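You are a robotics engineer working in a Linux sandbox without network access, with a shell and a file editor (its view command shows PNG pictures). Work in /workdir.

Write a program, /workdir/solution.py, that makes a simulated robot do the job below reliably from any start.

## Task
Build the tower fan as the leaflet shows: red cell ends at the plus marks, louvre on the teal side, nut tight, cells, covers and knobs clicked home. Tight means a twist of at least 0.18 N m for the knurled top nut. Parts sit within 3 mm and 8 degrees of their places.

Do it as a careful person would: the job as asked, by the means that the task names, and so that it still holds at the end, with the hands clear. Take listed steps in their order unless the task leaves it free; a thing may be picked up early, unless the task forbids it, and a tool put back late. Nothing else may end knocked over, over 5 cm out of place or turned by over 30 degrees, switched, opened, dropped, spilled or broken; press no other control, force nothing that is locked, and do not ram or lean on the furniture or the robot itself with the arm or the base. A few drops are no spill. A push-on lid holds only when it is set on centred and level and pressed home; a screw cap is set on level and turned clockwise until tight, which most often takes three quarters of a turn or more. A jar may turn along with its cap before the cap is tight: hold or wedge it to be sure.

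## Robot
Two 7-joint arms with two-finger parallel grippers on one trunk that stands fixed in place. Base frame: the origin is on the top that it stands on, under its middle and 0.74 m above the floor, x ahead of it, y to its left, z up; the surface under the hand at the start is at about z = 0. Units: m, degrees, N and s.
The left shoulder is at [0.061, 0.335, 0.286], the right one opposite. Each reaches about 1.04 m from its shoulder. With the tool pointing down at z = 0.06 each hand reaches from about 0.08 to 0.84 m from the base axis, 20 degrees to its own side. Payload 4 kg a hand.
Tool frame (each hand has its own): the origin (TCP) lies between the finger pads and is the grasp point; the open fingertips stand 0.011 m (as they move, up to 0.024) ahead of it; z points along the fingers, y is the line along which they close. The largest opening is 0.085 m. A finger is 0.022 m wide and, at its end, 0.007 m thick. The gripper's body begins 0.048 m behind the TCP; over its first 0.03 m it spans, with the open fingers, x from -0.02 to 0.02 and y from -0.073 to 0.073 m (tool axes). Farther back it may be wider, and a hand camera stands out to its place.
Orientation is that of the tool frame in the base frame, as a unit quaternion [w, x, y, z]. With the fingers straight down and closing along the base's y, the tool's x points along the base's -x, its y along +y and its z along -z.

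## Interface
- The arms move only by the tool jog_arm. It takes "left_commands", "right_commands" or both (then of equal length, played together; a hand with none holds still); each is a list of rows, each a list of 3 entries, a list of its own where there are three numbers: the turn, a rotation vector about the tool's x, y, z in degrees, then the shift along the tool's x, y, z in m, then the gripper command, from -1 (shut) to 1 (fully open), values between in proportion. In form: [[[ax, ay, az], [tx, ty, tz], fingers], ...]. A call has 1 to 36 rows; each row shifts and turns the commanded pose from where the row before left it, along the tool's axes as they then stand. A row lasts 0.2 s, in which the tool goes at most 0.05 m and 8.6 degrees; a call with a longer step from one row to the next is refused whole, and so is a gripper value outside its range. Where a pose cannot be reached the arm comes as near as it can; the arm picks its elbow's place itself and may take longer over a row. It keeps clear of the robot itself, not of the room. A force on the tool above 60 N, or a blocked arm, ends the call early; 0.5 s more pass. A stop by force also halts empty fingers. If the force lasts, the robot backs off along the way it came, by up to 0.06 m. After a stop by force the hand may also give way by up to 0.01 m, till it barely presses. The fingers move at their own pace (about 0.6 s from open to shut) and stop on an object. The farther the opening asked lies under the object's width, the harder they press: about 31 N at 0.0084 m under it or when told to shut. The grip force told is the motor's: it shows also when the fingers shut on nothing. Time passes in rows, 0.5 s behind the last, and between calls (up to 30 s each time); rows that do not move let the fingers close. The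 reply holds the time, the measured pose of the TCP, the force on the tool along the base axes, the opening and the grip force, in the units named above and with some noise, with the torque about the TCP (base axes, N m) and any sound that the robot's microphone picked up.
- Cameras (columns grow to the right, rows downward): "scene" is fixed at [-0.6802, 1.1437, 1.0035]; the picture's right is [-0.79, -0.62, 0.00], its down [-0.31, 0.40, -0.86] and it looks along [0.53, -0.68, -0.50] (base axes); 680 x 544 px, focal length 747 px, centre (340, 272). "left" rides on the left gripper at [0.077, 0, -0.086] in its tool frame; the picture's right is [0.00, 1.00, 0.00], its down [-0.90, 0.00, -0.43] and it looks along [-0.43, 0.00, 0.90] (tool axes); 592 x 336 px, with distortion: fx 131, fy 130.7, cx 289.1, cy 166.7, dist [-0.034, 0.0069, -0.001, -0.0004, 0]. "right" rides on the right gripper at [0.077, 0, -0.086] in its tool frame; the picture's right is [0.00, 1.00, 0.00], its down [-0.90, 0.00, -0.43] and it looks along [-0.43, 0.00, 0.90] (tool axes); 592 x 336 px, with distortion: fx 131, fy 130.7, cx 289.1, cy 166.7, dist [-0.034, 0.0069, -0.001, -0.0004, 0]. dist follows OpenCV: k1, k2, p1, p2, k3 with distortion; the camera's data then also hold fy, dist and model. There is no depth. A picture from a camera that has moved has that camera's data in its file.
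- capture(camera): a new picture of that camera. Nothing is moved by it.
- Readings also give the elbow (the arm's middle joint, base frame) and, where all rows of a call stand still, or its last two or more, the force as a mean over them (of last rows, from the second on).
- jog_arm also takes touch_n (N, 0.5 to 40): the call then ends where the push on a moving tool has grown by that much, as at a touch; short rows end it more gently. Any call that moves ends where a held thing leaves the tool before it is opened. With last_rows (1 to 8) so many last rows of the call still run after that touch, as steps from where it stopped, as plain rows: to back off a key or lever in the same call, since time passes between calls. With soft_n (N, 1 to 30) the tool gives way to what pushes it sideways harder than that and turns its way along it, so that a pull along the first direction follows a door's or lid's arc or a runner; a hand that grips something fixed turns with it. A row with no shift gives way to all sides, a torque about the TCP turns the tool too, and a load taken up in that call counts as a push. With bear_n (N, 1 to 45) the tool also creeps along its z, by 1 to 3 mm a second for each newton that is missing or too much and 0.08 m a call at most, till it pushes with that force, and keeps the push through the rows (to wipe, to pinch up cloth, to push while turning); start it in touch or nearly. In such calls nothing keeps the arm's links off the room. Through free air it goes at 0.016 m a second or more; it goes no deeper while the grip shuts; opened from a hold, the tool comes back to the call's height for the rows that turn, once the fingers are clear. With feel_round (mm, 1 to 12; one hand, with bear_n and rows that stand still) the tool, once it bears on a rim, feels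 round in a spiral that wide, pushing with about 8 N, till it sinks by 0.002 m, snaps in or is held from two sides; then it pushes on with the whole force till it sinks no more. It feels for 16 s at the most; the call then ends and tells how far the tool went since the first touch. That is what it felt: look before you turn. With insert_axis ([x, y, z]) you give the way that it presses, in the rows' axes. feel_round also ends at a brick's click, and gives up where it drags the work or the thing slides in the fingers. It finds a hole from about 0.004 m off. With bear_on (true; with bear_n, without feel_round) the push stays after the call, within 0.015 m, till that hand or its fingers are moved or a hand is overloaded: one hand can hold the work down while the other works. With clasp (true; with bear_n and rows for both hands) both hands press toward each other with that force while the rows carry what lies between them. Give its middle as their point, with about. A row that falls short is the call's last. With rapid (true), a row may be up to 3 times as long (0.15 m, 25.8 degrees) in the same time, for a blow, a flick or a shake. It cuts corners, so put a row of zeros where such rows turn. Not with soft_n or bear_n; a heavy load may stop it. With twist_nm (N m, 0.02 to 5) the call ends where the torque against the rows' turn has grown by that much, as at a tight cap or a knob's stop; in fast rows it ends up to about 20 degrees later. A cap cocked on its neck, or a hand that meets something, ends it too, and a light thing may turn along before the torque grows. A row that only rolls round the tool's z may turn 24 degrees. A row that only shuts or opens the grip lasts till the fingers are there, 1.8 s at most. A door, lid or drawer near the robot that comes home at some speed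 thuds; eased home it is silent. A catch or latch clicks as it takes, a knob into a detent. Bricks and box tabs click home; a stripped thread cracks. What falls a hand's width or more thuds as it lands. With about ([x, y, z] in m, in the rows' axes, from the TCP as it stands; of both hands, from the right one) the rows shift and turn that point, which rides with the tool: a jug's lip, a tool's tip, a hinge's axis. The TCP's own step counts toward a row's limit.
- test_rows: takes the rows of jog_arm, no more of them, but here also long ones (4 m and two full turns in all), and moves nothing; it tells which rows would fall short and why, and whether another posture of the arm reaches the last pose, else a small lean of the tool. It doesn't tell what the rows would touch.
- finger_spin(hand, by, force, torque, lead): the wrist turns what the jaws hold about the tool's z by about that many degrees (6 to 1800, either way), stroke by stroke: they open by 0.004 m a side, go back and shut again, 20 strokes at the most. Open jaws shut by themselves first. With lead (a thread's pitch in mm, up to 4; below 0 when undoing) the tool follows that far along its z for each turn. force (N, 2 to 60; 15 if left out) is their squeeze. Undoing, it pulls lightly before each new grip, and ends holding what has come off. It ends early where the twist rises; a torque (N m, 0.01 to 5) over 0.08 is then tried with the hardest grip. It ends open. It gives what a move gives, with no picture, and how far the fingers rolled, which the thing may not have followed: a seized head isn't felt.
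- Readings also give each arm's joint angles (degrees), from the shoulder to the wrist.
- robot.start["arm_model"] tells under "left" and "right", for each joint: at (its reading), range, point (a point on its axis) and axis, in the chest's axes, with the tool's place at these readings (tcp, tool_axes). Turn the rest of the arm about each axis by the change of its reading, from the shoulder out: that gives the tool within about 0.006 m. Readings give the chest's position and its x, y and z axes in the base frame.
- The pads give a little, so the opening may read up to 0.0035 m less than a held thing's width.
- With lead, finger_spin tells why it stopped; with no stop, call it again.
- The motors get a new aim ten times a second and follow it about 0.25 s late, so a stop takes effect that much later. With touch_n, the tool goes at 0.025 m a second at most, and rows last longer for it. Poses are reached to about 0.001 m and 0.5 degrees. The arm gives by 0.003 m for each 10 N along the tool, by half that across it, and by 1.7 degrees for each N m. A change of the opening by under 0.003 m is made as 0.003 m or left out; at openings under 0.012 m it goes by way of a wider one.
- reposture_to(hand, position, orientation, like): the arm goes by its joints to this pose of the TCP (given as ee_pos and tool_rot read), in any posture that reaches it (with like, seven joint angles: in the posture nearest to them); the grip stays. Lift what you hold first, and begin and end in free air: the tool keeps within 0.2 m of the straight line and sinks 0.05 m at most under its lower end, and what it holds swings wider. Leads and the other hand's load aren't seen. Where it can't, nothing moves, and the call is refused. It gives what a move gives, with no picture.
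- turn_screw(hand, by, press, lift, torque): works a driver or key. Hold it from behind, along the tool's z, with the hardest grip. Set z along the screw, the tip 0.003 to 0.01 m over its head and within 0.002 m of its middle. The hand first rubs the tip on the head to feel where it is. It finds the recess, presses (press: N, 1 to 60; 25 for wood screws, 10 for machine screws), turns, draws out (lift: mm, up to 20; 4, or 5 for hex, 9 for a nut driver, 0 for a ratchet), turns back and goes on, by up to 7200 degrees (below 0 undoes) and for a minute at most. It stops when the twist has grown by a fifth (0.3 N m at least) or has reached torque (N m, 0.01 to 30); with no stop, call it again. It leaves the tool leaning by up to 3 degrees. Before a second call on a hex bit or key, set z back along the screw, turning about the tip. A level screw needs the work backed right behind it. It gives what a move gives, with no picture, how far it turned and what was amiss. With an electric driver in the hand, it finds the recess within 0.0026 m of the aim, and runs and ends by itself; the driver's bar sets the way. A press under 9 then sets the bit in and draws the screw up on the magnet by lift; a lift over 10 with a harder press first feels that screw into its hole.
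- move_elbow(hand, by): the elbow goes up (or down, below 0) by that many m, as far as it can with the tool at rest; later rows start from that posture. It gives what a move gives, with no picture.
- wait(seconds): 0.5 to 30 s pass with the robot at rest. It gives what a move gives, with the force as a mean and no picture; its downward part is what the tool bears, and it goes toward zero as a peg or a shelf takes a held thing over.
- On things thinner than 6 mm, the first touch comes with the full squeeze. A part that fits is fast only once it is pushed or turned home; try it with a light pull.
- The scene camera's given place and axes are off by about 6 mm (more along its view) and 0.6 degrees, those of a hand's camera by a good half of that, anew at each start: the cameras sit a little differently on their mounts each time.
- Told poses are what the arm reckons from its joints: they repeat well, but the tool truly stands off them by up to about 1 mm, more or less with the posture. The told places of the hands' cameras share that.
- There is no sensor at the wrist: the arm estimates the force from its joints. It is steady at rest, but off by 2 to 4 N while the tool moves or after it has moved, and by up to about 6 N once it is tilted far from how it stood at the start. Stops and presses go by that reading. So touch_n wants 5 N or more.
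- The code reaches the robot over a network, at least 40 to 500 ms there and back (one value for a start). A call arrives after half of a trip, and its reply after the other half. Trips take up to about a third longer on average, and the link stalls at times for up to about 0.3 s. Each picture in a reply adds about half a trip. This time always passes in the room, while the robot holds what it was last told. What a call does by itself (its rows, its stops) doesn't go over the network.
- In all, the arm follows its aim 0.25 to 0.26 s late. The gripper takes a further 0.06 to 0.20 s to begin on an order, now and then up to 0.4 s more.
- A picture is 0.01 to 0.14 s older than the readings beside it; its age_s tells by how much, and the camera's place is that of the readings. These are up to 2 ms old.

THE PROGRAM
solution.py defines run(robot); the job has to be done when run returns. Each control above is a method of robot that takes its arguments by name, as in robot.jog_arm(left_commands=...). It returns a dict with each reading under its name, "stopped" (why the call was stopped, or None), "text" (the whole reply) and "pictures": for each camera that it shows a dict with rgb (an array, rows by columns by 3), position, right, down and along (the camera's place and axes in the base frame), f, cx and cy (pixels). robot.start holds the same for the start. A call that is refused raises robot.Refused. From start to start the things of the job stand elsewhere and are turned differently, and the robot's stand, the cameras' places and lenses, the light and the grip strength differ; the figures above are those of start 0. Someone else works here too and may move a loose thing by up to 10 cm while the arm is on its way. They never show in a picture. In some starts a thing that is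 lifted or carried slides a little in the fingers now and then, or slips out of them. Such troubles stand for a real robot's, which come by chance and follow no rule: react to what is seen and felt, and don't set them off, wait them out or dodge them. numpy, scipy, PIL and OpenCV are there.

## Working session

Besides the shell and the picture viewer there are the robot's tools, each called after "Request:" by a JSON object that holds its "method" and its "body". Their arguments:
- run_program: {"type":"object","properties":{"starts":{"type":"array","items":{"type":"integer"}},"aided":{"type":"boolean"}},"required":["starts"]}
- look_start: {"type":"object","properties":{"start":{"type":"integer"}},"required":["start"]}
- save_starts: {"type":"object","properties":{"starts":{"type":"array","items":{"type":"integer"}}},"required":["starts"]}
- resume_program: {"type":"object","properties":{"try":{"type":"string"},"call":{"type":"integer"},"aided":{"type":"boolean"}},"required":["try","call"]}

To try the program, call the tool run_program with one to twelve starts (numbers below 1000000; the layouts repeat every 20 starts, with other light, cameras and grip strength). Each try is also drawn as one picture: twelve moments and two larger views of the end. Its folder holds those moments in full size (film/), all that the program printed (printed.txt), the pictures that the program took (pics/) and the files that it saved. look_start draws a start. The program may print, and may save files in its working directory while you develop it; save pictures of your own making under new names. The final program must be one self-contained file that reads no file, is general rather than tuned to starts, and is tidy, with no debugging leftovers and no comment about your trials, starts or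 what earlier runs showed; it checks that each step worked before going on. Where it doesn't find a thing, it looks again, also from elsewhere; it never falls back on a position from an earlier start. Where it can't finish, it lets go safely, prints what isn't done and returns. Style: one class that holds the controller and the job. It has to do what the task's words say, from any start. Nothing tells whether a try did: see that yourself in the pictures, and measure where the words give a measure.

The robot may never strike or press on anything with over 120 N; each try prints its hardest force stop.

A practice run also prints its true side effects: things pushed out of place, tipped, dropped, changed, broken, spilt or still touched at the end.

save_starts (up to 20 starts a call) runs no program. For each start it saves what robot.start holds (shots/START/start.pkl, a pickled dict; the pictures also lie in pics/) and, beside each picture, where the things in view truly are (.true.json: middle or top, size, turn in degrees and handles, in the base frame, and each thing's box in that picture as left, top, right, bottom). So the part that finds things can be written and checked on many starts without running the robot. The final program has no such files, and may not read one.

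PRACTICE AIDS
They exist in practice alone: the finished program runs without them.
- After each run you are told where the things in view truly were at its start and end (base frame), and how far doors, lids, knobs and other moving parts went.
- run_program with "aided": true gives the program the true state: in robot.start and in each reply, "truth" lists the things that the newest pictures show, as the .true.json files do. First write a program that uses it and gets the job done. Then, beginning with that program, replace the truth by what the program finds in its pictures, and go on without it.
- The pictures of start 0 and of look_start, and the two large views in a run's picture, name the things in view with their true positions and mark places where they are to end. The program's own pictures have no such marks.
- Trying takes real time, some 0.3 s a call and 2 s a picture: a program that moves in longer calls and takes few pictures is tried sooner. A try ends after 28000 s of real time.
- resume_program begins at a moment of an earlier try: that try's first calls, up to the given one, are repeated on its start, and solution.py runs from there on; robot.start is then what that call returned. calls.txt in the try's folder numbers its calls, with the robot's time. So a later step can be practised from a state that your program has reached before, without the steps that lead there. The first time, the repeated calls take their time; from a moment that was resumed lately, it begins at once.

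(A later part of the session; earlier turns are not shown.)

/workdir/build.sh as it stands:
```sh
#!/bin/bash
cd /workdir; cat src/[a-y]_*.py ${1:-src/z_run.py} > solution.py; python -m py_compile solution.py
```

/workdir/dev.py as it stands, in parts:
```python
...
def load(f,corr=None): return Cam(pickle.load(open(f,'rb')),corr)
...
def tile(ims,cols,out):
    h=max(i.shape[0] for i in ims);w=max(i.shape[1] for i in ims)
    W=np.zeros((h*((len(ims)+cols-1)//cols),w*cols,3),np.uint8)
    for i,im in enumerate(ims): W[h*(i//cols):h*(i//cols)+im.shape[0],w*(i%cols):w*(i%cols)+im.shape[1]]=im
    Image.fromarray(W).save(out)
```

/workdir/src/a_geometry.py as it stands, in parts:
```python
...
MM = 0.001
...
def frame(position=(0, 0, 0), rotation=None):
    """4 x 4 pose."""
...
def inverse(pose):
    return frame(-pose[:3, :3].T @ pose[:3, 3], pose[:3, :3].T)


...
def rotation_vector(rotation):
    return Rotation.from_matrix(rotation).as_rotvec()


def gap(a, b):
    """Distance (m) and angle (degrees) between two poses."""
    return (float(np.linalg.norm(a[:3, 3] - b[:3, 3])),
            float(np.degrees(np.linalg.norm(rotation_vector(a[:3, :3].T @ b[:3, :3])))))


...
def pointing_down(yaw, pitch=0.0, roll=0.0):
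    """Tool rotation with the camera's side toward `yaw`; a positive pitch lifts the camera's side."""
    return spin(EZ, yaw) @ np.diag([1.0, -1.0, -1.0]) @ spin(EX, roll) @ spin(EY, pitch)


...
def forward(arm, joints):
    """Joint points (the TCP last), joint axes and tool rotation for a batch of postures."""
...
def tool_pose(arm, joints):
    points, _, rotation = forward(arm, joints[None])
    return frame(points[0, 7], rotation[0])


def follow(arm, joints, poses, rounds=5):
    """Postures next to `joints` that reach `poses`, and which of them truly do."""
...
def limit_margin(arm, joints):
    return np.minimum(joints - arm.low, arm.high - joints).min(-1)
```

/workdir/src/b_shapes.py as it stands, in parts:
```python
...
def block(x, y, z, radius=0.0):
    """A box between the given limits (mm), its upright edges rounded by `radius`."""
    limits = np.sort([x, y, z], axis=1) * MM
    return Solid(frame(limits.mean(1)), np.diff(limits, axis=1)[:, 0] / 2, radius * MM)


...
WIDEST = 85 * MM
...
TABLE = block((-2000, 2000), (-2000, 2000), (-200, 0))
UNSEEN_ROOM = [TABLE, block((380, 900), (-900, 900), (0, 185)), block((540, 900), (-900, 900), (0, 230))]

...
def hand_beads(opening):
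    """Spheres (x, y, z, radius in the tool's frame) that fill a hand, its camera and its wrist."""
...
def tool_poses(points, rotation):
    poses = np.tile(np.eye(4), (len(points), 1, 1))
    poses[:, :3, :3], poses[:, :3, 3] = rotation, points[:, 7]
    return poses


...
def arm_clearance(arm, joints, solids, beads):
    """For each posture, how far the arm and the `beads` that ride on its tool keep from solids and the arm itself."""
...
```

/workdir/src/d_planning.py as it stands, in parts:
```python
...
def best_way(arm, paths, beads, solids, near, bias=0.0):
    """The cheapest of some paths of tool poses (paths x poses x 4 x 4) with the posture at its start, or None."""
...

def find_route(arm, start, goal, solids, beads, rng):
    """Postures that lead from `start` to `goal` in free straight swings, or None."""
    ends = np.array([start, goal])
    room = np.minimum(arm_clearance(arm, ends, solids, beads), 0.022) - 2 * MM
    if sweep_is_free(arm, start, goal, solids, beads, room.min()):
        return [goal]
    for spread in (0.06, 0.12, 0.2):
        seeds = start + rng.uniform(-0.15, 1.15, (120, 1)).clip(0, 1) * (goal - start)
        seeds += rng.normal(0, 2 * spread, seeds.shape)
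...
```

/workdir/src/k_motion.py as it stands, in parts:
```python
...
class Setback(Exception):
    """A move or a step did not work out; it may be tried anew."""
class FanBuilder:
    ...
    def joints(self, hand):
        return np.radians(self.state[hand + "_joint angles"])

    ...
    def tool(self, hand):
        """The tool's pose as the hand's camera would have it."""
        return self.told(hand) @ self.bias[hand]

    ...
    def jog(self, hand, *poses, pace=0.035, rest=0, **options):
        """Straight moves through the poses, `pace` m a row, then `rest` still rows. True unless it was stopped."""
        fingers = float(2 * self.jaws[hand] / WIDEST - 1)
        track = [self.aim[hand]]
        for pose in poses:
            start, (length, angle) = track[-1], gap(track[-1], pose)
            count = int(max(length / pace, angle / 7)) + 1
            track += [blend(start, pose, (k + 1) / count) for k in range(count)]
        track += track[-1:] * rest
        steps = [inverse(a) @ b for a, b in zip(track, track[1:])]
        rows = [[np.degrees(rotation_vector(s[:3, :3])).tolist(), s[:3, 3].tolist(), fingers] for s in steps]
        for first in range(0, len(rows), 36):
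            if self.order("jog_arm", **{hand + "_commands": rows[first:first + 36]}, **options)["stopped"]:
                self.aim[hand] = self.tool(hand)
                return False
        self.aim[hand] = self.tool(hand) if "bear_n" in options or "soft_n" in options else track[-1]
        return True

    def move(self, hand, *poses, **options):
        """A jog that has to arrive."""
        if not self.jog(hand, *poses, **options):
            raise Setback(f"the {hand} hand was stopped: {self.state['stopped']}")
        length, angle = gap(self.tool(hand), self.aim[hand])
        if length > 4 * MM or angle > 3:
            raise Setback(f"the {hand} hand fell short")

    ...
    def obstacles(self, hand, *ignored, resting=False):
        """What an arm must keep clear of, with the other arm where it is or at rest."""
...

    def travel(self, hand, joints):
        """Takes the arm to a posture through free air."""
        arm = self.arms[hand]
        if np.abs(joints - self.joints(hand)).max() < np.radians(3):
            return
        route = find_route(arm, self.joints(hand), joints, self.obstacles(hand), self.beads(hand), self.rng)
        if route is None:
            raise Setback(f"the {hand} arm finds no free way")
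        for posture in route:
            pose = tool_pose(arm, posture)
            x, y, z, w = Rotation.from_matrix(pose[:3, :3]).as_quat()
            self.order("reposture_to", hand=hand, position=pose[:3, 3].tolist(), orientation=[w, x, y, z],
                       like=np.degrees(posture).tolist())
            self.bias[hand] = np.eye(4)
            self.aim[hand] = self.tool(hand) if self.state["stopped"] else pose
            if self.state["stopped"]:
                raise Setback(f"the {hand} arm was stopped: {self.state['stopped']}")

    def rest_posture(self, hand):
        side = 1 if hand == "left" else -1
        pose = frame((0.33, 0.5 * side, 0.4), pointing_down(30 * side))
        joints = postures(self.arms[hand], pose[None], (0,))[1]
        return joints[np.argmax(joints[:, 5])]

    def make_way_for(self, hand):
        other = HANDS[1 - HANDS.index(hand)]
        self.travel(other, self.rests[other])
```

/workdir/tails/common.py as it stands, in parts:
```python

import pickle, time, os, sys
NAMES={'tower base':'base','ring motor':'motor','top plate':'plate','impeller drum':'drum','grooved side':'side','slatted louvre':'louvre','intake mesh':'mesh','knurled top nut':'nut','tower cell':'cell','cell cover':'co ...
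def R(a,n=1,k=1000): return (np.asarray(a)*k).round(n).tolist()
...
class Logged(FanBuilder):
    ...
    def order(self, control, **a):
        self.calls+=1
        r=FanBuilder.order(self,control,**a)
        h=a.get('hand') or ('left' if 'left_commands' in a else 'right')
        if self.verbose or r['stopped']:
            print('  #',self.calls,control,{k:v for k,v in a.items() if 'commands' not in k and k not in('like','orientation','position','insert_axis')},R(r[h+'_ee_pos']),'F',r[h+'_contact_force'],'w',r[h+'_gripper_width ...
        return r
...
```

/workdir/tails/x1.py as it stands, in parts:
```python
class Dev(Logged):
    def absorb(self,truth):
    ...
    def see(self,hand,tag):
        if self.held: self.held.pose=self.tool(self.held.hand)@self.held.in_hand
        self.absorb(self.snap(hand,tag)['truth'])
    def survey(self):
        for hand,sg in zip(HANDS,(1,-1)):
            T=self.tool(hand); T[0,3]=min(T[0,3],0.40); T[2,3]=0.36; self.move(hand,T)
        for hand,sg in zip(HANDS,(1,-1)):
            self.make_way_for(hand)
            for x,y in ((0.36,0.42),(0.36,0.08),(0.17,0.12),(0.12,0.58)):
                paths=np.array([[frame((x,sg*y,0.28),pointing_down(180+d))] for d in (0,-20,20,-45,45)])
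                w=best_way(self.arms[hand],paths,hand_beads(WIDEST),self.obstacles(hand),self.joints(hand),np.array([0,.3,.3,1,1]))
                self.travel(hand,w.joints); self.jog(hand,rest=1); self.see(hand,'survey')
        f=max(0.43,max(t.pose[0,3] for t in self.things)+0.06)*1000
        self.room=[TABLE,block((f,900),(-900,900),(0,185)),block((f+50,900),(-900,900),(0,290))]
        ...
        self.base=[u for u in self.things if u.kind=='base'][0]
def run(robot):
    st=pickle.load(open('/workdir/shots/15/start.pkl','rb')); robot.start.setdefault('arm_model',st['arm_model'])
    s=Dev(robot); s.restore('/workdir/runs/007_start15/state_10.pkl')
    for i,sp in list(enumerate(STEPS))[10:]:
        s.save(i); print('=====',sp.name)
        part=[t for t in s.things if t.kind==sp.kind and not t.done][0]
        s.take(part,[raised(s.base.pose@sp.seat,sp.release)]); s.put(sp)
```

View /workdir/v/a.png

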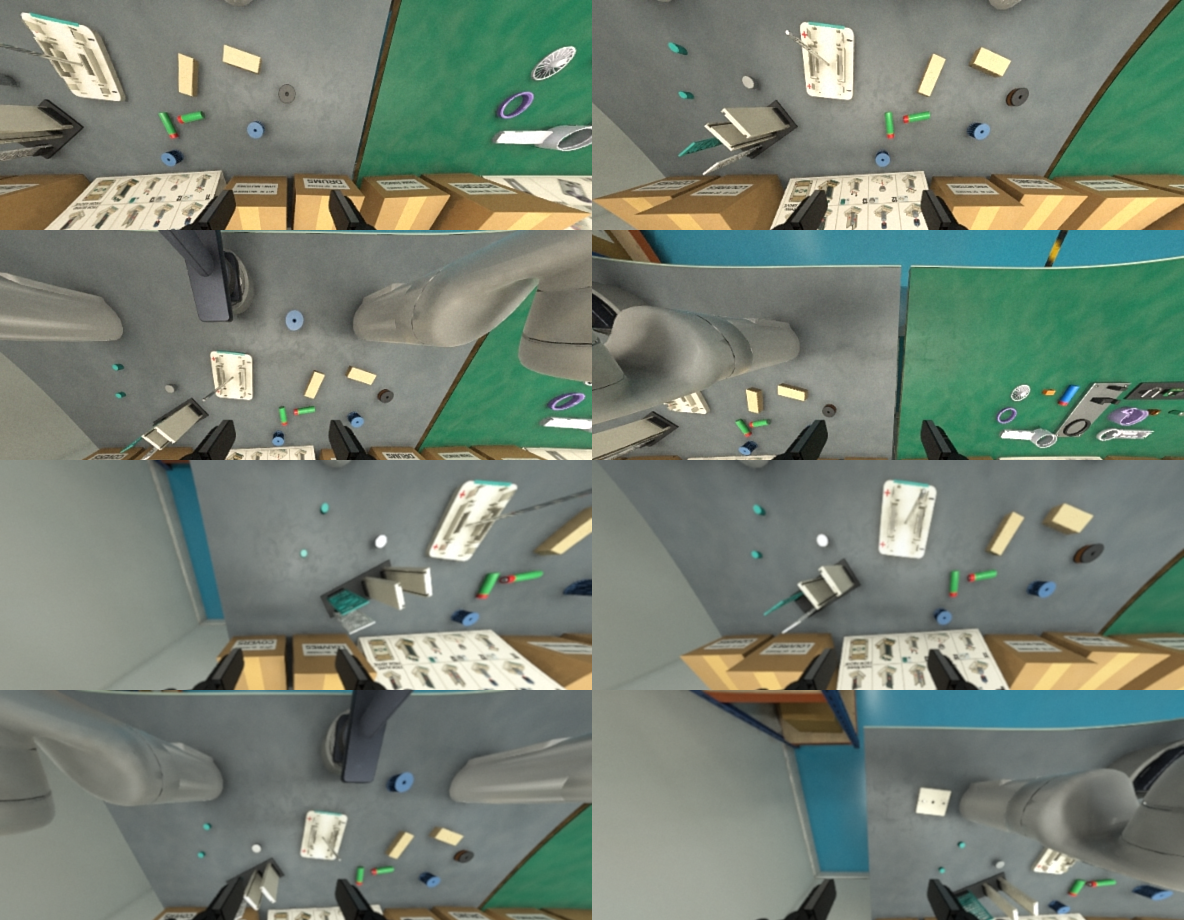

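```bash
cd /workdir && python - <<'E'
s=open('src/k_motion.py').read()
i=s.index('    def travel('); j=s.index('    def rest_posture')
s=s[:i]+'''    def travel(self, hand, joints):
        """Takes the arm to a posture through free air."""
        arm = self.arms[hand]
        if np.abs(joints - self.joints(hand)).max() < np.radians(3):
            return
        solids, beads = self.obstacles(hand), self.beads(hand)
        route = find_route(arm, self.joints(hand), joints, solids, beads, self.rng)
        if route is None:
            raise Setback(f"the {hand} arm finds no free way")
        self.aim[hand], self.bias[hand] = self.aim[hand] @ inverse(self.bias[hand]), np.eye(4)
        for posture, start in zip(route, [self.joints(hand)] + route):
            track = tool_track(arm, start, posture)
            if not (can_trace(arm, self.joints(hand), track, posture, solids) and self.jog(hand, *track, pace=0.049)):
                self.swing(hand, start)
                self.swing(hand, posture)
        self.swing(hand, joints, slack=12)

    def swing(self, hand, joints, slack=5):
        """Goes by the joints to a posture, unless the arm stands within `slack` degrees of it."""
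        pose = tool_pose(self.arms[hand], joints)
        if np.abs(joints - self.joints(hand)).max() < np.radians(slack) and gap(pose, self.tool(hand))[0] < 4 * MM:
            return
        x, y, z, w = Rotation.from_matrix(pose[:3, :3]).as_quat()
        self.order("reposture_to", hand=hand, position=pose[:3, 3].tolist(), orientation=[w, x, y, z],
                   like=np.degrees(joints).tolist())
        self.aim[hand] = self.tool(hand) if self.state["stopped"] else pose
        if self.state["stopped"]:
            raise Setback(f"the {hand} arm was stopped: {self.state['stopped']}")

'''+s[j:]
s=s.replace("count = int(max(length / pace, angle / 7)) + 1","count = int(max(length / pace, angle / 8.4)) + 1")
open('src/k_motion.py','w').write(s)
s=open('src/d_planning.py').read()
s=s.replace('''def find_route(''','''def tool_track(arm, a, b):
    """The tool's poses, a row apart, in a straight swing from one posture to another."""
    fine = tool_poses(*forward(arm, np.linspace(a, b, 200))[::2])
    shift = np.linalg.norm(np.diff(fine[:, :3, 3], axis=0), axis=1)
    turn = np.linalg.norm(rotation_vector(fine[:-1, :3, :3].transpose(0, 2, 1) @ fine[1:, :3, :3]), axis=1)
    rows = np.r_[0, np.cumsum(np.maximum(shift / 0.04, np.degrees(turn) / 7))]
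    return fine[np.searchsorted(rows, np.linspace(0, rows[-1], int(rows[-1]) + 2)[1:]).clip(0, 199)]


def can_trace(arm, joints, track, end, solids):
    """Whether the arm, moving its joints as little as it can, follows a track freely and ends near `end`."""
    trace = [joints]
    for pose in track:
        posture, reached = follow(arm, trace[-1][None], pose[None], 3)
        if not reached[0] or np.abs(posture[0] - trace[-1]).max() > 0.3:
            return False
        trace.append(posture[0])
    trace = np.array(trace)
    return (np.abs(trace[-1] - end).max() < np.radians(35) and limit_margin(arm, trace).min() > np.radians(4)
            and arm_clearance(arm, trace, solids, hand_beads(0)[-1:]).min() > 0.01)


def find_route(''')
open('src/d_planning.py','w').write(s)
s=open('tails/x1.py').read()
s=s[:s.index('def run(robot)')]
s=s.replace("((0.36,0.42),(0.36,0.08),(0.17,0.12),(0.12,0.58))","((0.12,0.56),(0.36,0.40),(0.36,0.08),(0.16,0.13))")
open('tails/x1.py','w').write(s)
open('tails/x2.py','w').write('''
def run(robot):
    s=Dev(robot); s.absorb(robot.start['truth'])
    tr=s.travel
    def travel(h,j):
        c=s.calls; t=s.state['clock']; tr(h,j)
        if s.calls>c: print('travel',h,s.calls-c,round(s.state['clock']-t,1),np.degrees(s.joints(h)-j).round().tolist())
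    s.travel=travel
    s.survey()
    for hand in ('right','left'):
        s.make_way_for(hand); b=s.base.pose[:3,3]
        offs=[(0,0)]+[(r*np.cos(a),r*np.sin(a)) for r in (0.04,0.08) for a in np.arange(8)*np.pi/4]
        paths=[[frame((b[0]+o[0],b[1]+o[1],0.195),pointing_down(y+k*40)) for k in range(7)] for o in offs for y in range(0,360,45)]
        bias=np.repeat(np.linalg.norm(offs,axis=1)*20,8)
        w=best_way(s.arms[hand],np.array(paths),hand_beads(WIDEST),s.obstacles(hand),s.joints(hand),bias)
        if w is None: print('no spin',hand); continue
        print('spin',hand,R(w.poses[0][:3,3]-b),w.cost)
        s.travel(hand,w.joints)
        for k in (0,2,4,6):
            s.move(hand,w.poses[k],rest=2); s.see(hand,'spin'); print(np.degrees(s.joints(hand)).round().tolist())
''')
E
cat tails/common.py tails/x1.py tails/x2.py > /tmp/t.py && ./build.sh /tmp/t.py
```

```text
(no output)
```

Request:
{"method": "run_program", "body": {"starts": [0,1,8,14], "aided": true}}

```text
start 0: the program ran to its end; ended at 169 s after 60 calls; force stops 0; side effects: none; picture: runs/009_start0/film.png
truly, at the start (base frame, m): tower base middle [0.22, -0.071, 0.076], turned -6.0 degrees; ring motor middle [0.385, 0.344, 0.009], turned -140.0 degrees; top plate middle [0.217, -0.279, 0.011], turned 166.0 degrees; impeller drum middle [0.277, 0.064, 0.016], turned -124.0 degrees; impeller drum middle [0.063, 0.144, 0.016], turned -135.0 degrees; impeller drum middle [-0.006, 0.133, 0.016], turned 167.0 degrees; grooved side middle [0.37, -0.239, 0.065], turned 73.0 degrees; grooved side middle [0.356, -0.287, 0.065], turned -107.0 degrees; slatted louvre middle [0.312, -0.359, 0.065], turned -107.0 degrees; intake mesh middle [0.358, -0.373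, 0.065], turned -107.0 degrees; knurled top nut middle [-0.033, -0.267, 0.01], turned 121.0 degrees; tower cell middle [0.175, 0.058, 0.009], turned 162.0 degrees; cell cover middle [0.146, 0.205, 0.011], turned -108.0 degrees; fluted knob middle [-0.048, -0.35, 0.007], turned 39.0 degrees; tower cell middle [0.279, 0.228, 0.009], turned -133.0 degrees; cell cover middle [0.195, 0.339, 0.011], turned -65.0 degrees
truly, at the end (base frame, m): tower base middle [0.22, -0.071, 0.076], turned -6.0 degrees; ring motor middle [0.385, 0.344, 0.009], turned -140.0 degrees; top plate middle [0.217, -0.279, 0.011], turned 166.0 degrees; impeller drum middle [0.277, 0.064, 0.016], turned -124.0 degrees; impeller drum middle [0.063, 0.144, 0.016], turned -135.0 degrees; impeller drum middle [-0.006, 0.133, 0.016], turned 167.0 degrees; grooved side middle [0.37, -0.239, 0.065], turned 73.0 degrees; grooved side middle [0.356, -0.287, 0.065], turned -107.0 degrees; slatted louvre middle [0.312, -0.359, 0.065], turned -107.0 degrees; intake mesh middle [0.358, -0.373, 0.065], turned -107.0 degrees; knurled top nut middle [-0.033, -0.267, 0.01], turned 121.0 degrees; tower cell middle [0.175, 0.058, 0.009], turned 162.0 degrees; cell cover middle [0.146, 0.205, 0.011], turned -108.0 degrees; fluted knob middle [-0.048, -0.35, 0.007], turned 39.0 degrees; tower cell middle [0.279, 0.228, 0.009], turned -133.0 degrees; cell cover middle [0.195, 0.339, 0.011], turned -65.0 degrees
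travel right 1 7.0 [-11.0, 0.0, -11.0, -0.0, 0.0, 0.0, -0.0]
travel left 3 14.9 [5.0, -0.0, 4.0, 0.0, 1.0, -0.0, -1.0]
travel left 2 7.4 [-3.0, 0.0, -3.0, -0.0, 0.0, 0.0, -0.0]
travel left 1 17.2 [-4.0, 0.0, -5.0, -0.0, 2.0, -0.0, -2.0]
travel left 2 4.8 [-1.0, 0.0, -0.0, -0.0, -0.0, 0.0, 0.0]
travel left 2 9.7 [23.0, -1.0, 23.0, 1.0, 0.0, -0.0, 0.0]
travel right 1 5.4 [9.0, -0.0, 8.0, 0.0, 1.0, 0.0, -2.0]
travel right 2 7.1 [-12.0, 1.0, -12.0, -0.0, 1.0, 0.0, -1.0]
travel right 1 17.2 [-3.0, 0.0, -3.0, -0.0, 1.0, 0.0, -1.0]
travel right 2 4.8 [-1.0, -0.0, -1.0, -0.0, -0.0, -0.0, 0.0]
travel left 2 4.0 [23.0, -1.0, 23.0, 1.0, 0.0, -0.0, 0.0]
spin right [0.0, 0.0, 195.0] 0.2263151970469866
travel right 2 8.3 [1.0, -0.0, 1.0, 0.0, -0.0, -0.0, 1.0]
[41.0, 9.0, -19.0, 120.0, 4.0, 51.0, -62.0]
[31.0, 10.0, -31.0, 120.0, 7.0, 51.0, 14.0]
[18.0, 13.0, -46.0, 120.0, 12.0, 52.0, 89.0]
[4.0, 21.0, -69.0, 119.0, 24.0, 55.0, 154.0]
travel right 2 10.5 [-0.0, -0.0, -0.0, 0.0, -0.0, -0.0, -0.0]
spin left [0.0, 0.0, 195.0] 0.4987483491329263
travel left 3 10.3 [0.0, -0.0, 1.0, -0.0, -1.0, -0.0, 1.0]
[31.0, 36.0, -58.0, 98.0, 33.0, 66.0, 82.0]
[43.0, 28.0, -36.0, 98.0, 18.0, 60.0, 14.0]
[56.0, 24.0, -16.0, 98.0, 8.0, 58.0, -55.0]
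[70.0, 23.0, 3.0, 99.0, -1.0, 57.0, -127.0]

start 1: the program ran to its end; ended at 168 s after 60 calls; force stops 0; side effects: none; picture: runs/009_start1/film.png
truly, at the start (base frame, m): tower base middle [0.074, -0.168, 0.076], turned -153.0 degrees; ring motor middle [0.324, -0.15, 0.009], turned -136.0 degrees; top plate middle [0.325, -0.528, 0.011], turned 105.0 degrees; impeller drum middle [0.24, -0.17, 0.016], turned 32.0 degrees; impeller drum middle [0.08, -0.027, 0.016], turned -89.0 degrees; impeller drum middle [0.35, 0.228, 0.016], turned 168.0 degrees; grooved side middle [0.333, -0.268, 0.065], turned 77.0 degrees; grooved side middle [0.321, -0.317, 0.065], turned -103.0 degrees; slatted louvre middle [0.282, -0.391, 0.065], turned -103.0 degrees; intake mesh middle [0.328, -0.402, 0.065], turned -103.0 degrees; knurled top nut middle [0.216, -0.273, 0.01], turned -161.0 degrees; tower cell middle [0.143, 0.027, 0.009], turned 124.0 degrees; cell cover middle [0.141, 0.159, 0.011], turned -16.0 degrees; tower cell middle [0.327, 0.101, 0.009], turned 76.0 degrees; cell cover middle [0.243, 0.302, 0.011], turned -68.0 degrees; fluted knob middle [0.177, -0.506, 0.007], turned -78.0 degrees
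truly, at the end (base frame, m): tower base middle [0.074, -0.168, 0.076], turned -153.0 degrees; ring motor middle [0.324, -0.15, 0.009], turned -136.0 degrees; top plate middle [0.325, -0.528, 0.011], turned 105.0 degrees; impeller drum middle [0.24, -0.17, 0.016], turned 32.0 degrees; impeller drum middle [0.08, -0.027, 0.016], turned -89.0 degrees; impeller drum middle [0.35, 0.228, 0.016], turned 168.0 degrees; grooved side middle [0.333, -0.268, 0.065], turned 77.0 degrees; grooved side middle [0.321, -0.317, 0.065], turned -103.0 degrees; slatted louvre middle [0.282, -0.391, 0.065], turned -103.0 degrees; intake mesh middle [0.328, -0.402, 0.065], turned -103.0 degrees; knurled top nut middle [0.216, -0.273, 0.01], turned -161.0 degrees; tower cell middle [0.143, 0.027, 0.009], turned 124.0 degrees; cell cover middle [0.141, 0.159, 0.011], turned -16.0 degrees; tower cell middle [0.327, 0.101, 0.009], turned 76.0 degrees; cell cover middle [0.243, 0.302, 0.011], turned -68.0 degrees; slotted block middle [0.315, -0.341, 0.012], turned -103.0 degrees
travel right 2 10.1 [20.0, -0.0, 20.0, 0.0, 0.0, 0.0, 0.0]
travel left 3 14.5 [3.0, -0.0, 3.0, 0.0, 0.0, 0.0, -0.0]
travel left 2 5.2 [-2.0, 0.0, -2.0, -0.0, 0.0, 0.0, -0.0]
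travel left 1 16.6 [-3.0, 0.0, -4.0, -0.0, 1.0, -0.0, -1.0]
travel left 2 4.0 [-3.0, -0.0, -2.0, 0.0, -0.0, -0.0, 1.0]
travel left 2 8.8 [18.0, -1.0, 19.0, 1.0, -0.0, -0.0, 0.0]
travel right 1 6.4 [4.0, 0.0, 3.0, -0.0, 0.0, 0.0, -1.0]
travel right 2 5.2 [-2.0, 0.0, -2.0, -0.0, 0.0, 0.0, -0.0]
travel right 1 16.7 [-2.0, -0.0, -3.0, 0.0, 1.0, -0.0, -1.0]
travel right 2 3.9 [0.0, 0.0, 0.0, 0.0, 0.0, -0.0, -0.0]
travel left 2 3.1 [18.0, -1.0, 19.0, 1.0, -0.0, -0.0, 0.0]
spin right [0.0, 0.0, 195.0] 0.6563233762784952
travel right 1 11.1 [-5.0, -0.0, -3.0, -0.0, -1.0, -0.0, 2.0]
[84.0, -12.0, -0.0, 140.0, -0.0, 52.0, -84.0]
[98.0, -12.0, 10.0, 140.0, 3.0, 52.0, -10.0]
[116.0, -14.0, 25.0, 140.0, 7.0, 53.0, 63.0]
[139.0, -18.0, 40.0, 141.0, 15.0, 54.0, 132.0]
travel right 2 10.8 [24.0, -1.0, 24.0, 1.0, -0.0, 0.0, 1.0]
spin left [0.0, 0.0, 195.0] 0.8327354419468882
travel left 3 17.0 [-0.0, -2.0, 2.0, 0.0, -2.0, 2.0, 1.0]
[51.0, 62.0, -89.0, 84.0, -118.0, -92.0, 90.0]
[52.0, 53.0, -75.0, 84.0, -129.0, -82.0, 16.0]
[58.0, 43.0, -57.0, 84.0, -143.0, -73.0, -53.0]
[67.0, 36.0, -37.0, 85.0, -157.0, -67.0, -122.0]

start 8: the program ran to its end; ended at 153 s after 60 calls; force stops 0; side effects: none; picture: runs/009_start8/film.png
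truly, at the start (base frame, m): tower base middle [0.394, -0.263, 0.076], turned -162.0 degrees; ring motor middle [0.381, -0.069, 0.009], turned 136.0 degrees; top plate middle [0.117, -0.18, 0.011], turned -91.0 degrees; impeller drum middle [0.158, -0.052, 0.016], turned 166.0 degrees; impeller drum middle [0.374, 0.095, 0.016], turned 161.0 degrees; impeller drum middle [0.111, 0.105, 0.016], turned 80.0 degrees; grooved side middle [0.342, -0.398, 0.065], turned 84.0 degrees; grooved side middle [0.337, -0.448, 0.065], turned -96.0 degrees; slatted louvre middle [0.306, -0.526, 0.065], turned -96.0 degrees; intake mesh middle [0.354, -0.531, 0.065], turned -96.0 degrees; knurled top nut middle [0.167, -0.496, 0.01], turned -175.0 degrees; tower cell middle [0.252, -0.142, 0.009], turned 94.0 degrees; cell cover middle [0.116, 0.182, 0.011], turned 131.0 degrees; fluted knob middle [0.252, -0.596, 0.007], turned 152.0 degrees; tower cell middle [0.306, -0.109, 0.009], turned -107.0 degrees; cell cover middle [0.395, 0.232, 0.011], turned -2.0 degrees
truly, at the end (base frame, m): tower base middle [0.394, -0.263, 0.076], turned -162.0 degrees; ring motor middle [0.381, -0.069, 0.009], turned 136.0 degrees; top plate middle [0.117, -0.18, 0.011], turned -91.0 degrees; impeller drum middle [0.158, -0.052, 0.016], turned 166.0 degrees; impeller drum middle [0.374, 0.095, 0.016], turned 161.0 degrees; impeller drum middle [0.111, 0.105, 0.016], turned 80.0 degrees; grooved side middle [0.342, -0.398, 0.065], turned 84.0 degrees; grooved side middle [0.337, -0.448, 0.065], turned -96.0 degrees; slatted louvre middle [0.306, -0.526, 0.065], turned -96.0 degrees; intake mesh middle [0.354, -0.531, 0.065], turned -96.0 degrees; knurled top nut middle [0.167, -0.496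, 0.01], turned -175.0 degrees; tower cell middle [0.252, -0.142, 0.009], turned 94.0 degrees; cell cover middle [0.116, 0.182, 0.011], turned 131.0 degrees; tower cell middle [0.306, -0.109, 0.009], turned -107.0 degrees; fluted knob middle [0.213, -0.7, 0.007], turned 106.0 degrees; tower fan leaflet middle [0.589, -0.19, 0.133], turned -88.0 degrees
travel right 1 5.0 [7.0, -0.0, 7.0, 0.0, -0.0, -0.0, 0.0]
travel left 3 14.7 [4.0, -0.0, 3.0, 0.0, 1.0, -0.0, -1.0]
travel left 2 4.8 [-1.0, -0.0, -1.0, 0.0, 0.0, -0.0, -0.0]
travel left 1 16.4 [-2.0, 0.0, -2.0, 0.0, 1.0, -0.0, -1.0]
travel left 2 3.6 [1.0, 0.0, 1.0, 0.0, 0.0, -0.0, -0.0]
travel left 2 8.7 [23.0, -1.0, 23.0, 1.0, -0.0, 0.0, 0.0]
travel right 2 6.9 [6.0, -0.0, 5.0, 0.0, 1.0, 0.0, -1.0]
travel right 2 6.3 [-9.0, 0.0, -9.0, -0.0, 0.0, -0.0, -0.0]
travel right 1 16.5 [-3.0, 0.0, -4.0, -0.0, 1.0, 0.0, -1.0]
travel right 2 3.7 [-0.0, 0.0, -0.0, -0.0, -0.0, 0.0, 0.0]
travel left 2 2.9 [23.0, -1.0, 23.0, 1.0, -0.0, 0.0, 0.0]
spin right [0.0, 0.0, 195.0] 0.34664602994529226
travel right 1 14.3 [1.0, -0.0, 2.0, 0.0, -1.0, -0.0, 1.0]
[5.0, 13.0, -7.0, 115.0, 2.0, 52.0, -148.0]
[-8.0, 14.0, -22.0, 114.0, 6.0, 53.0, -73.0]
[-20.0, 17.0, -39.0, 114.0, 13.0, 54.0, -1.0]
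[-34.0, 23.0, -60.0, 114.0, 24.0, 56.0, 68.0]
travel right 2 7.1 [-23.0, 1.0, -23.0, -0.0, 1.0, -0.0, -0.0]
spin left [0.0, 0.0, 195.0] 0.4734900204404462
travel left 3 10.0 [-0.0, 0.0, -2.0, -1.0, 1.0, 1.0, -0.0]
[59.0, 61.0, -6.0, 26.0, 5.0, 93.0, 118.0]
[61.0, 61.0, 4.0, 27.0, -3.0, 93.0, 41.0]
[63.0, 61.0, 13.0, 27.0, -12.0, 93.0, -37.0]
[66.0, 60.0, 26.0, 29.0, -22.0, 93.0, -114.0]

start 14: the program ran to its end; ended at 167 s after 62 calls; force stops 0; side effects: none; picture: runs/009_start14/film.png
truly, at the start (base frame, m): tower base middle [0.212, -0.212, 0.076], turned 175.0 degrees; ring motor middle [0.023, 0.23, 0.009], turned 164.0 degrees; top plate middle [0.21, -0.563, 0.011], turned 27.0 degrees; impeller drum middle [0.092, 0.038, 0.016], turned 31.0 degrees; impeller drum middle [0.099, 0.127, 0.016], turned 21.0 degrees; impeller drum middle [0.345, 0.093, 0.016], turned -172.0 degrees; grooved side middle [0.205, -0.328, 0.065], turned 75.0 degrees; grooved side middle [0.192, -0.376, 0.065], turned -105.0 degrees; slatted louvre middle [0.151, -0.449, 0.065], turned -105.0 degrees; intake mesh middle [0.197, -0.461, 0.065], turned -105.0 degrees; knurled top nut middle [-0.046, -0.318, 0.01], turned -15.0 degrees; tower cell middle [-0.038, 0.093, 0.009], turned -96.0 degrees; cell cover middle [0.197, 0.025, 0.011], turned -171.0 degrees; fluted knob middle [-0.096, -0.448, 0.007], turned 11.0 degrees; tower cell middle [0.214, -0.057, 0.009], turned -167.0 degrees; cell cover middle [0.176, 0.2, 0.011], turned 159.0 degrees
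truly, at the end (base frame, m): tower base middle [0.212, -0.212, 0.076], turned 175.0 degrees; ring motor middle [0.023, 0.23, 0.009], turned 164.0 degrees; top plate middle [0.21, -0.563, 0.011], turned 27.0 degrees; impeller drum middle [0.092, 0.038, 0.016], turned 31.0 degrees; impeller drum middle [0.099, 0.127, 0.016], turned 21.0 degrees; impeller drum middle [0.345, 0.093, 0.016], turned -172.0 degrees; grooved side middle [0.205, -0.328, 0.065], turned 75.0 degrees; grooved side middle [0.192, -0.376, 0.065], turned -105.0 degrees; slatted louvre middle [0.151, -0.449, 0.065], turned -105.0 degrees; intake mesh middle [0.197, -0.461, 0.065], turned -105.0 degrees; knurled top nut middle [-0.046, -0.318, 0.01], turned -15.0 degrees; tower cell middle [-0.038, 0.093, 0.009], turned -96.0 degrees; cell cover middle [0.197, 0.025, 0.011], turned -171.0 degrees; fluted knob middle [-0.096, -0.448, 0.007], turned 11.0 degrees; tower cell middle [0.214, -0.057, 0.009], turned -167.0 degrees; cell cover middle [0.176, 0.2, 0.011], turned 159.0 degrees
travel right 1 5.3 [4.0, -0.0, 4.0, 0.0, -0.0, -0.0, 0.0]
travel left 3 15.0 [2.0, -0.0, 2.0, 0.0, 0.0, -0.0, -0.0]
travel left 2 7.1 [-7.0, 0.0, -8.0, -0.0, 0.0, -0.0, -0.0]
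travel left 1 17.1 [-4.0, 0.0, -5.0, -0.0, 1.0, 0.0, -2.0]
travel left 2 4.6 [-1.0, -0.0, -1.0, 0.0, 0.0, -0.0, -0.0]
travel left 2 9.2 [19.0, -1.0, 19.0, 1.0, -0.0, -0.0, 0.0]
travel right 2 7.3 [5.0, -0.0, 4.0, 0.0, 1.0, -0.0, -1.0]
travel right 2 7.1 [-0.0, 0.0, -0.0, -0.0, 0.0, 0.0, -0.0]
travel right 1 17.0 [-4.0, 0.0, -5.0, -0.0, 1.0, -0.0, -2.0]
travel right 2 4.5 [0.0, 0.0, 0.0, 0.0, 0.0, -0.0, -0.0]
travel left 2 3.4 [19.0, -1.0, 19.0, 1.0, -0.0, -0.0, 0.0]
spin right [0.0, 0.0, 195.0] 0.46134164835378455
travel right 2 9.5 [0.0, -0.0, 0.0, 0.0, -0.0, -0.0, 1.0]
[10.0, -7.0, -24.0, 136.0, -4.0, 51.0, -76.0]
[20.0, -7.0, -16.0, 136.0, -2.0, 51.0, 1.0]
[29.0, -7.0, -8.0, 136.0, -1.0, 50.0, 79.0]
[37.0, -7.0, 0.0, 136.0, -0.0, 50.0, 158.0]
travel right 2 10.3 [27.0, -1.0, 27.0, 1.0, 0.0, -0.0, 0.0]
spin left [0.0, 0.0, 195.0] 0.3228023394077368
travel left 4 12.5 [-1.0, 0.0, -1.0, 0.0, 1.0, -0.0, -1.0]
[62.0, 42.0, -24.0, 70.0, 16.0, 71.0, 94.0]
[71.0, 40.0, -6.0, 70.0, 4.0, 70.0, 23.0]
[82.0, 40.0, 14.0, 71.0, -10.0, 71.0, -47.0]
[92.0, 42.0, 34.0, 72.0, -23.0, 73.0, -118.0]
```

```bash
cd /workdir; ls -l --time-style=full-iso runs/009_start*/calls.txt | awk '{print $7,$9}'; python - <<'E'
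from dev import *
fs=sorted(glob.glob('runs/00[78]_start15/cap*put*.pkl'))
fs=[fs[i] for i in (0,2,4,5,8,10,11,12,13,14)]+sorted(glob.glob('runs/008_start15/cap*after*.pkl'))[3:5]
tile([cv2.resize(load(f).rgb[40:240,190:390],None,fx=2,fy=2,interpolation=cv2.INTER_CUBIC) for f in fs],4,'v/a.png')
E
```

```text
00:00:00.000000000 runs/009_start0/calls.txt
00:00:00.000000000 runs/009_start1/calls.txt
00:00:00.000000000 runs/009_start14/calls.txt
00:00:00.000000000 runs/009_start8/calls.txt
```

View /workdir/v/a.png

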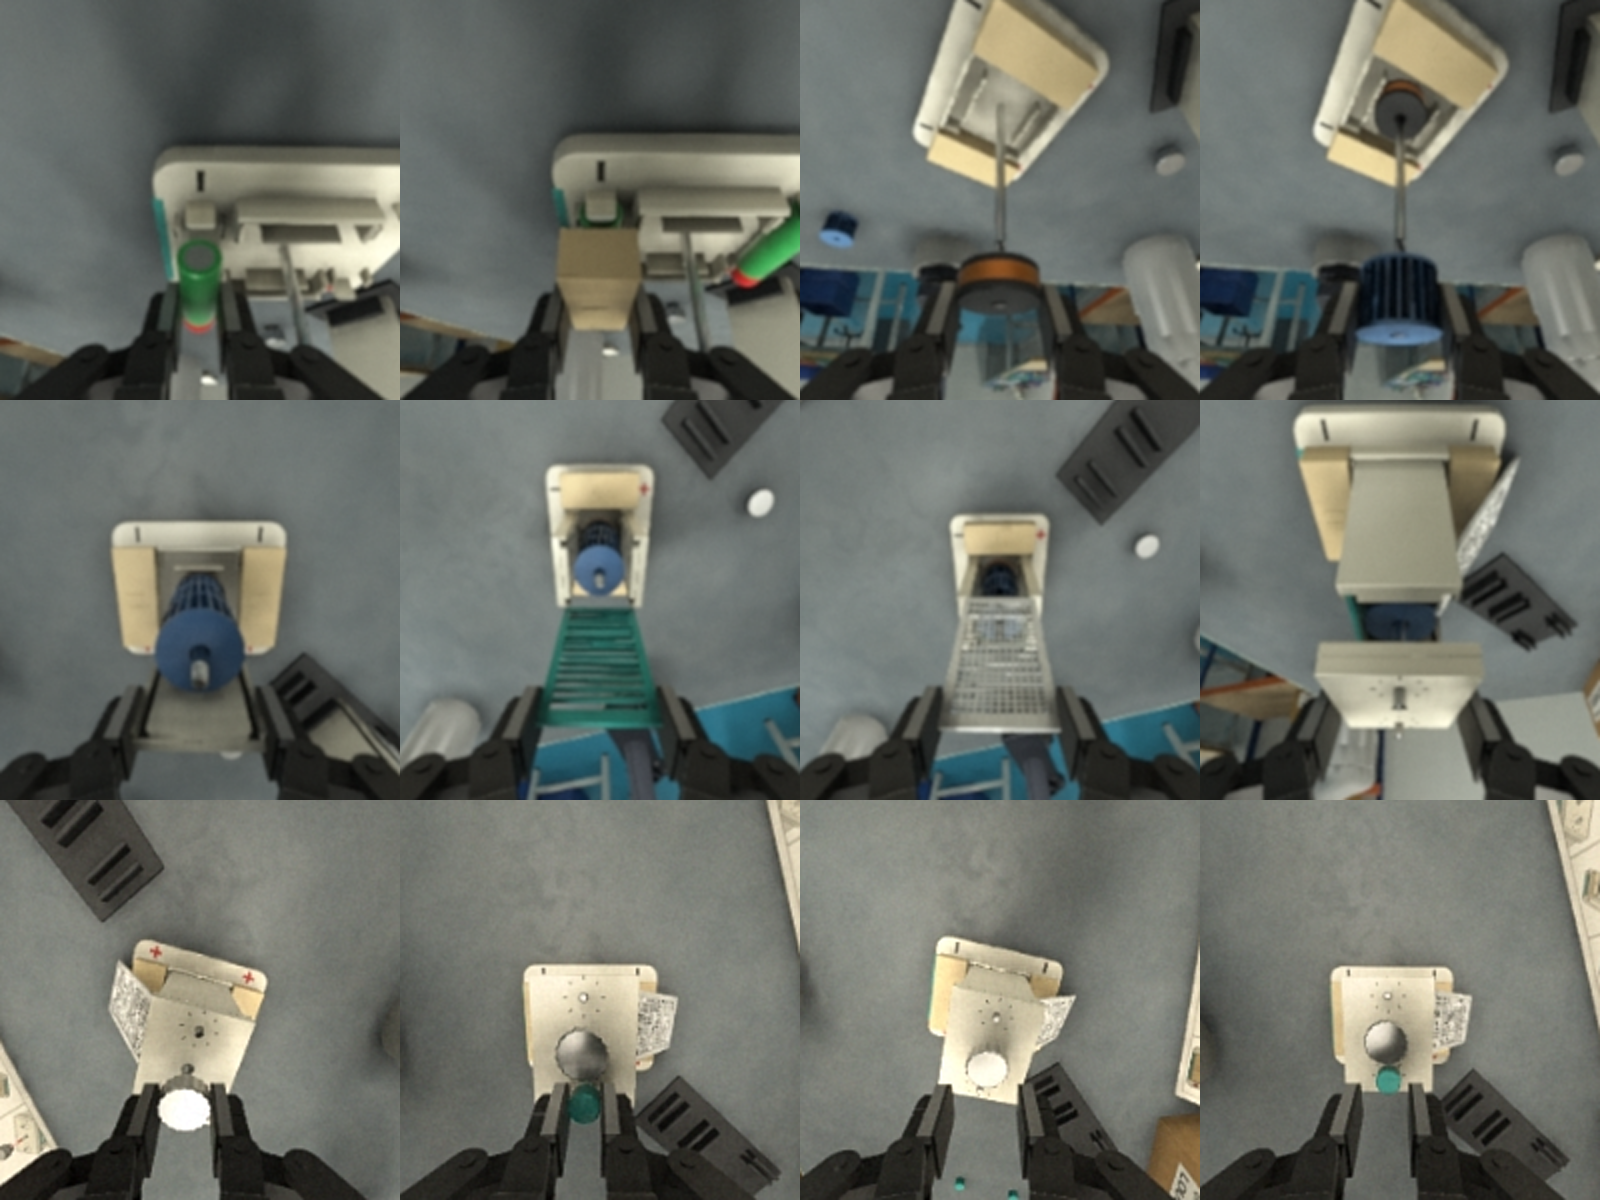

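```bash
cd /workdir && python - <<'E'
s=open('tails/x1.py').read()
a=s.index("            for x,y in ((0.12"); b=s.index("                self.travel(hand,w.joints); self.jog(hand,rest=1)")
s=s[:a]+'''            for x,y,yaw,pitch in ((0.28,0.10,0,10),(0.13,0.12,0,-15),(0.29,0.42,0,10),(0.12,0.57,60,0)):
                paths=np.array([[frame((x,sg*y,0.28),pointing_down(sg*yaw,pitch))]])
                w=best_way(self.arms[hand],paths,hand_beads(WIDEST),self.obstacles(hand),self.joints(hand))
'''+s[b:]
open('tails/x1.py','w').write(s)
s=open('tails/common.py').read()
s=s.replace("import pickle, time, os, sys\n","import pickle, time, os, sys, builtins\nLOG=open('log.txt','w')\ndef print(*a): builtins.print(*a,file=LOG,flush=True)\n")
open('tails/common.py','w').write(s)
s=open('src/k_motion.py').read()
s=s.replace('''        self.swing(hand, joints, slack=12)

    def swing(self, hand, joints, slack=5):
        """Goes by the joints to a posture, unless the arm stands within `slack` degrees of it."""
        pose = tool_pose(self.arms[hand], joints)
        if np.abs(joints - self.joints(hand)).max() < np.radians(slack) and gap(pose, self.tool(hand))[0] < 4 * MM:
            return
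''','''        self.swing(hand, joints)

    def stands_at(self, hand, joints):
        both = np.array([joints, self.joints(hand)])
        points, _, rotation = forward(self.arms[hand], both)
        length, angle = gap(*tool_poses(points, rotation))
        return (length < 4 * MM and angle < 2 and np.linalg.norm(points[0, 3] - points[1, 3]) < 0.05
                and np.abs(both[0] - both[1]).max() < 0.6)

    def swing(self, hand, joints):
        """Goes by the joints to a posture."""
        if self.stands_at(hand, joints):
            return
        pose = tool_pose(self.arms[hand], joints)
''').replace('''        if np.abs(joints - self.joints(hand)).max() < np.radians(3):
            return
        solids''','''        if self.stands_at(hand, joints):
            return
        solids''')
open('src/k_motion.py','w').write(s)
s=open('src/b_shapes.py').read()
s=s.replace("block((540, 900), (-900, 900), (0, 230))","block((530, 900), (-900, 900), (0, 275))")
open('src/b_shapes.py','w').write(s)
E
cat tails/common.py tails/x1.py tails/x2.py > /tmp/t.py && ./build.sh /tmp/t.py
```

```text
(no output)
```

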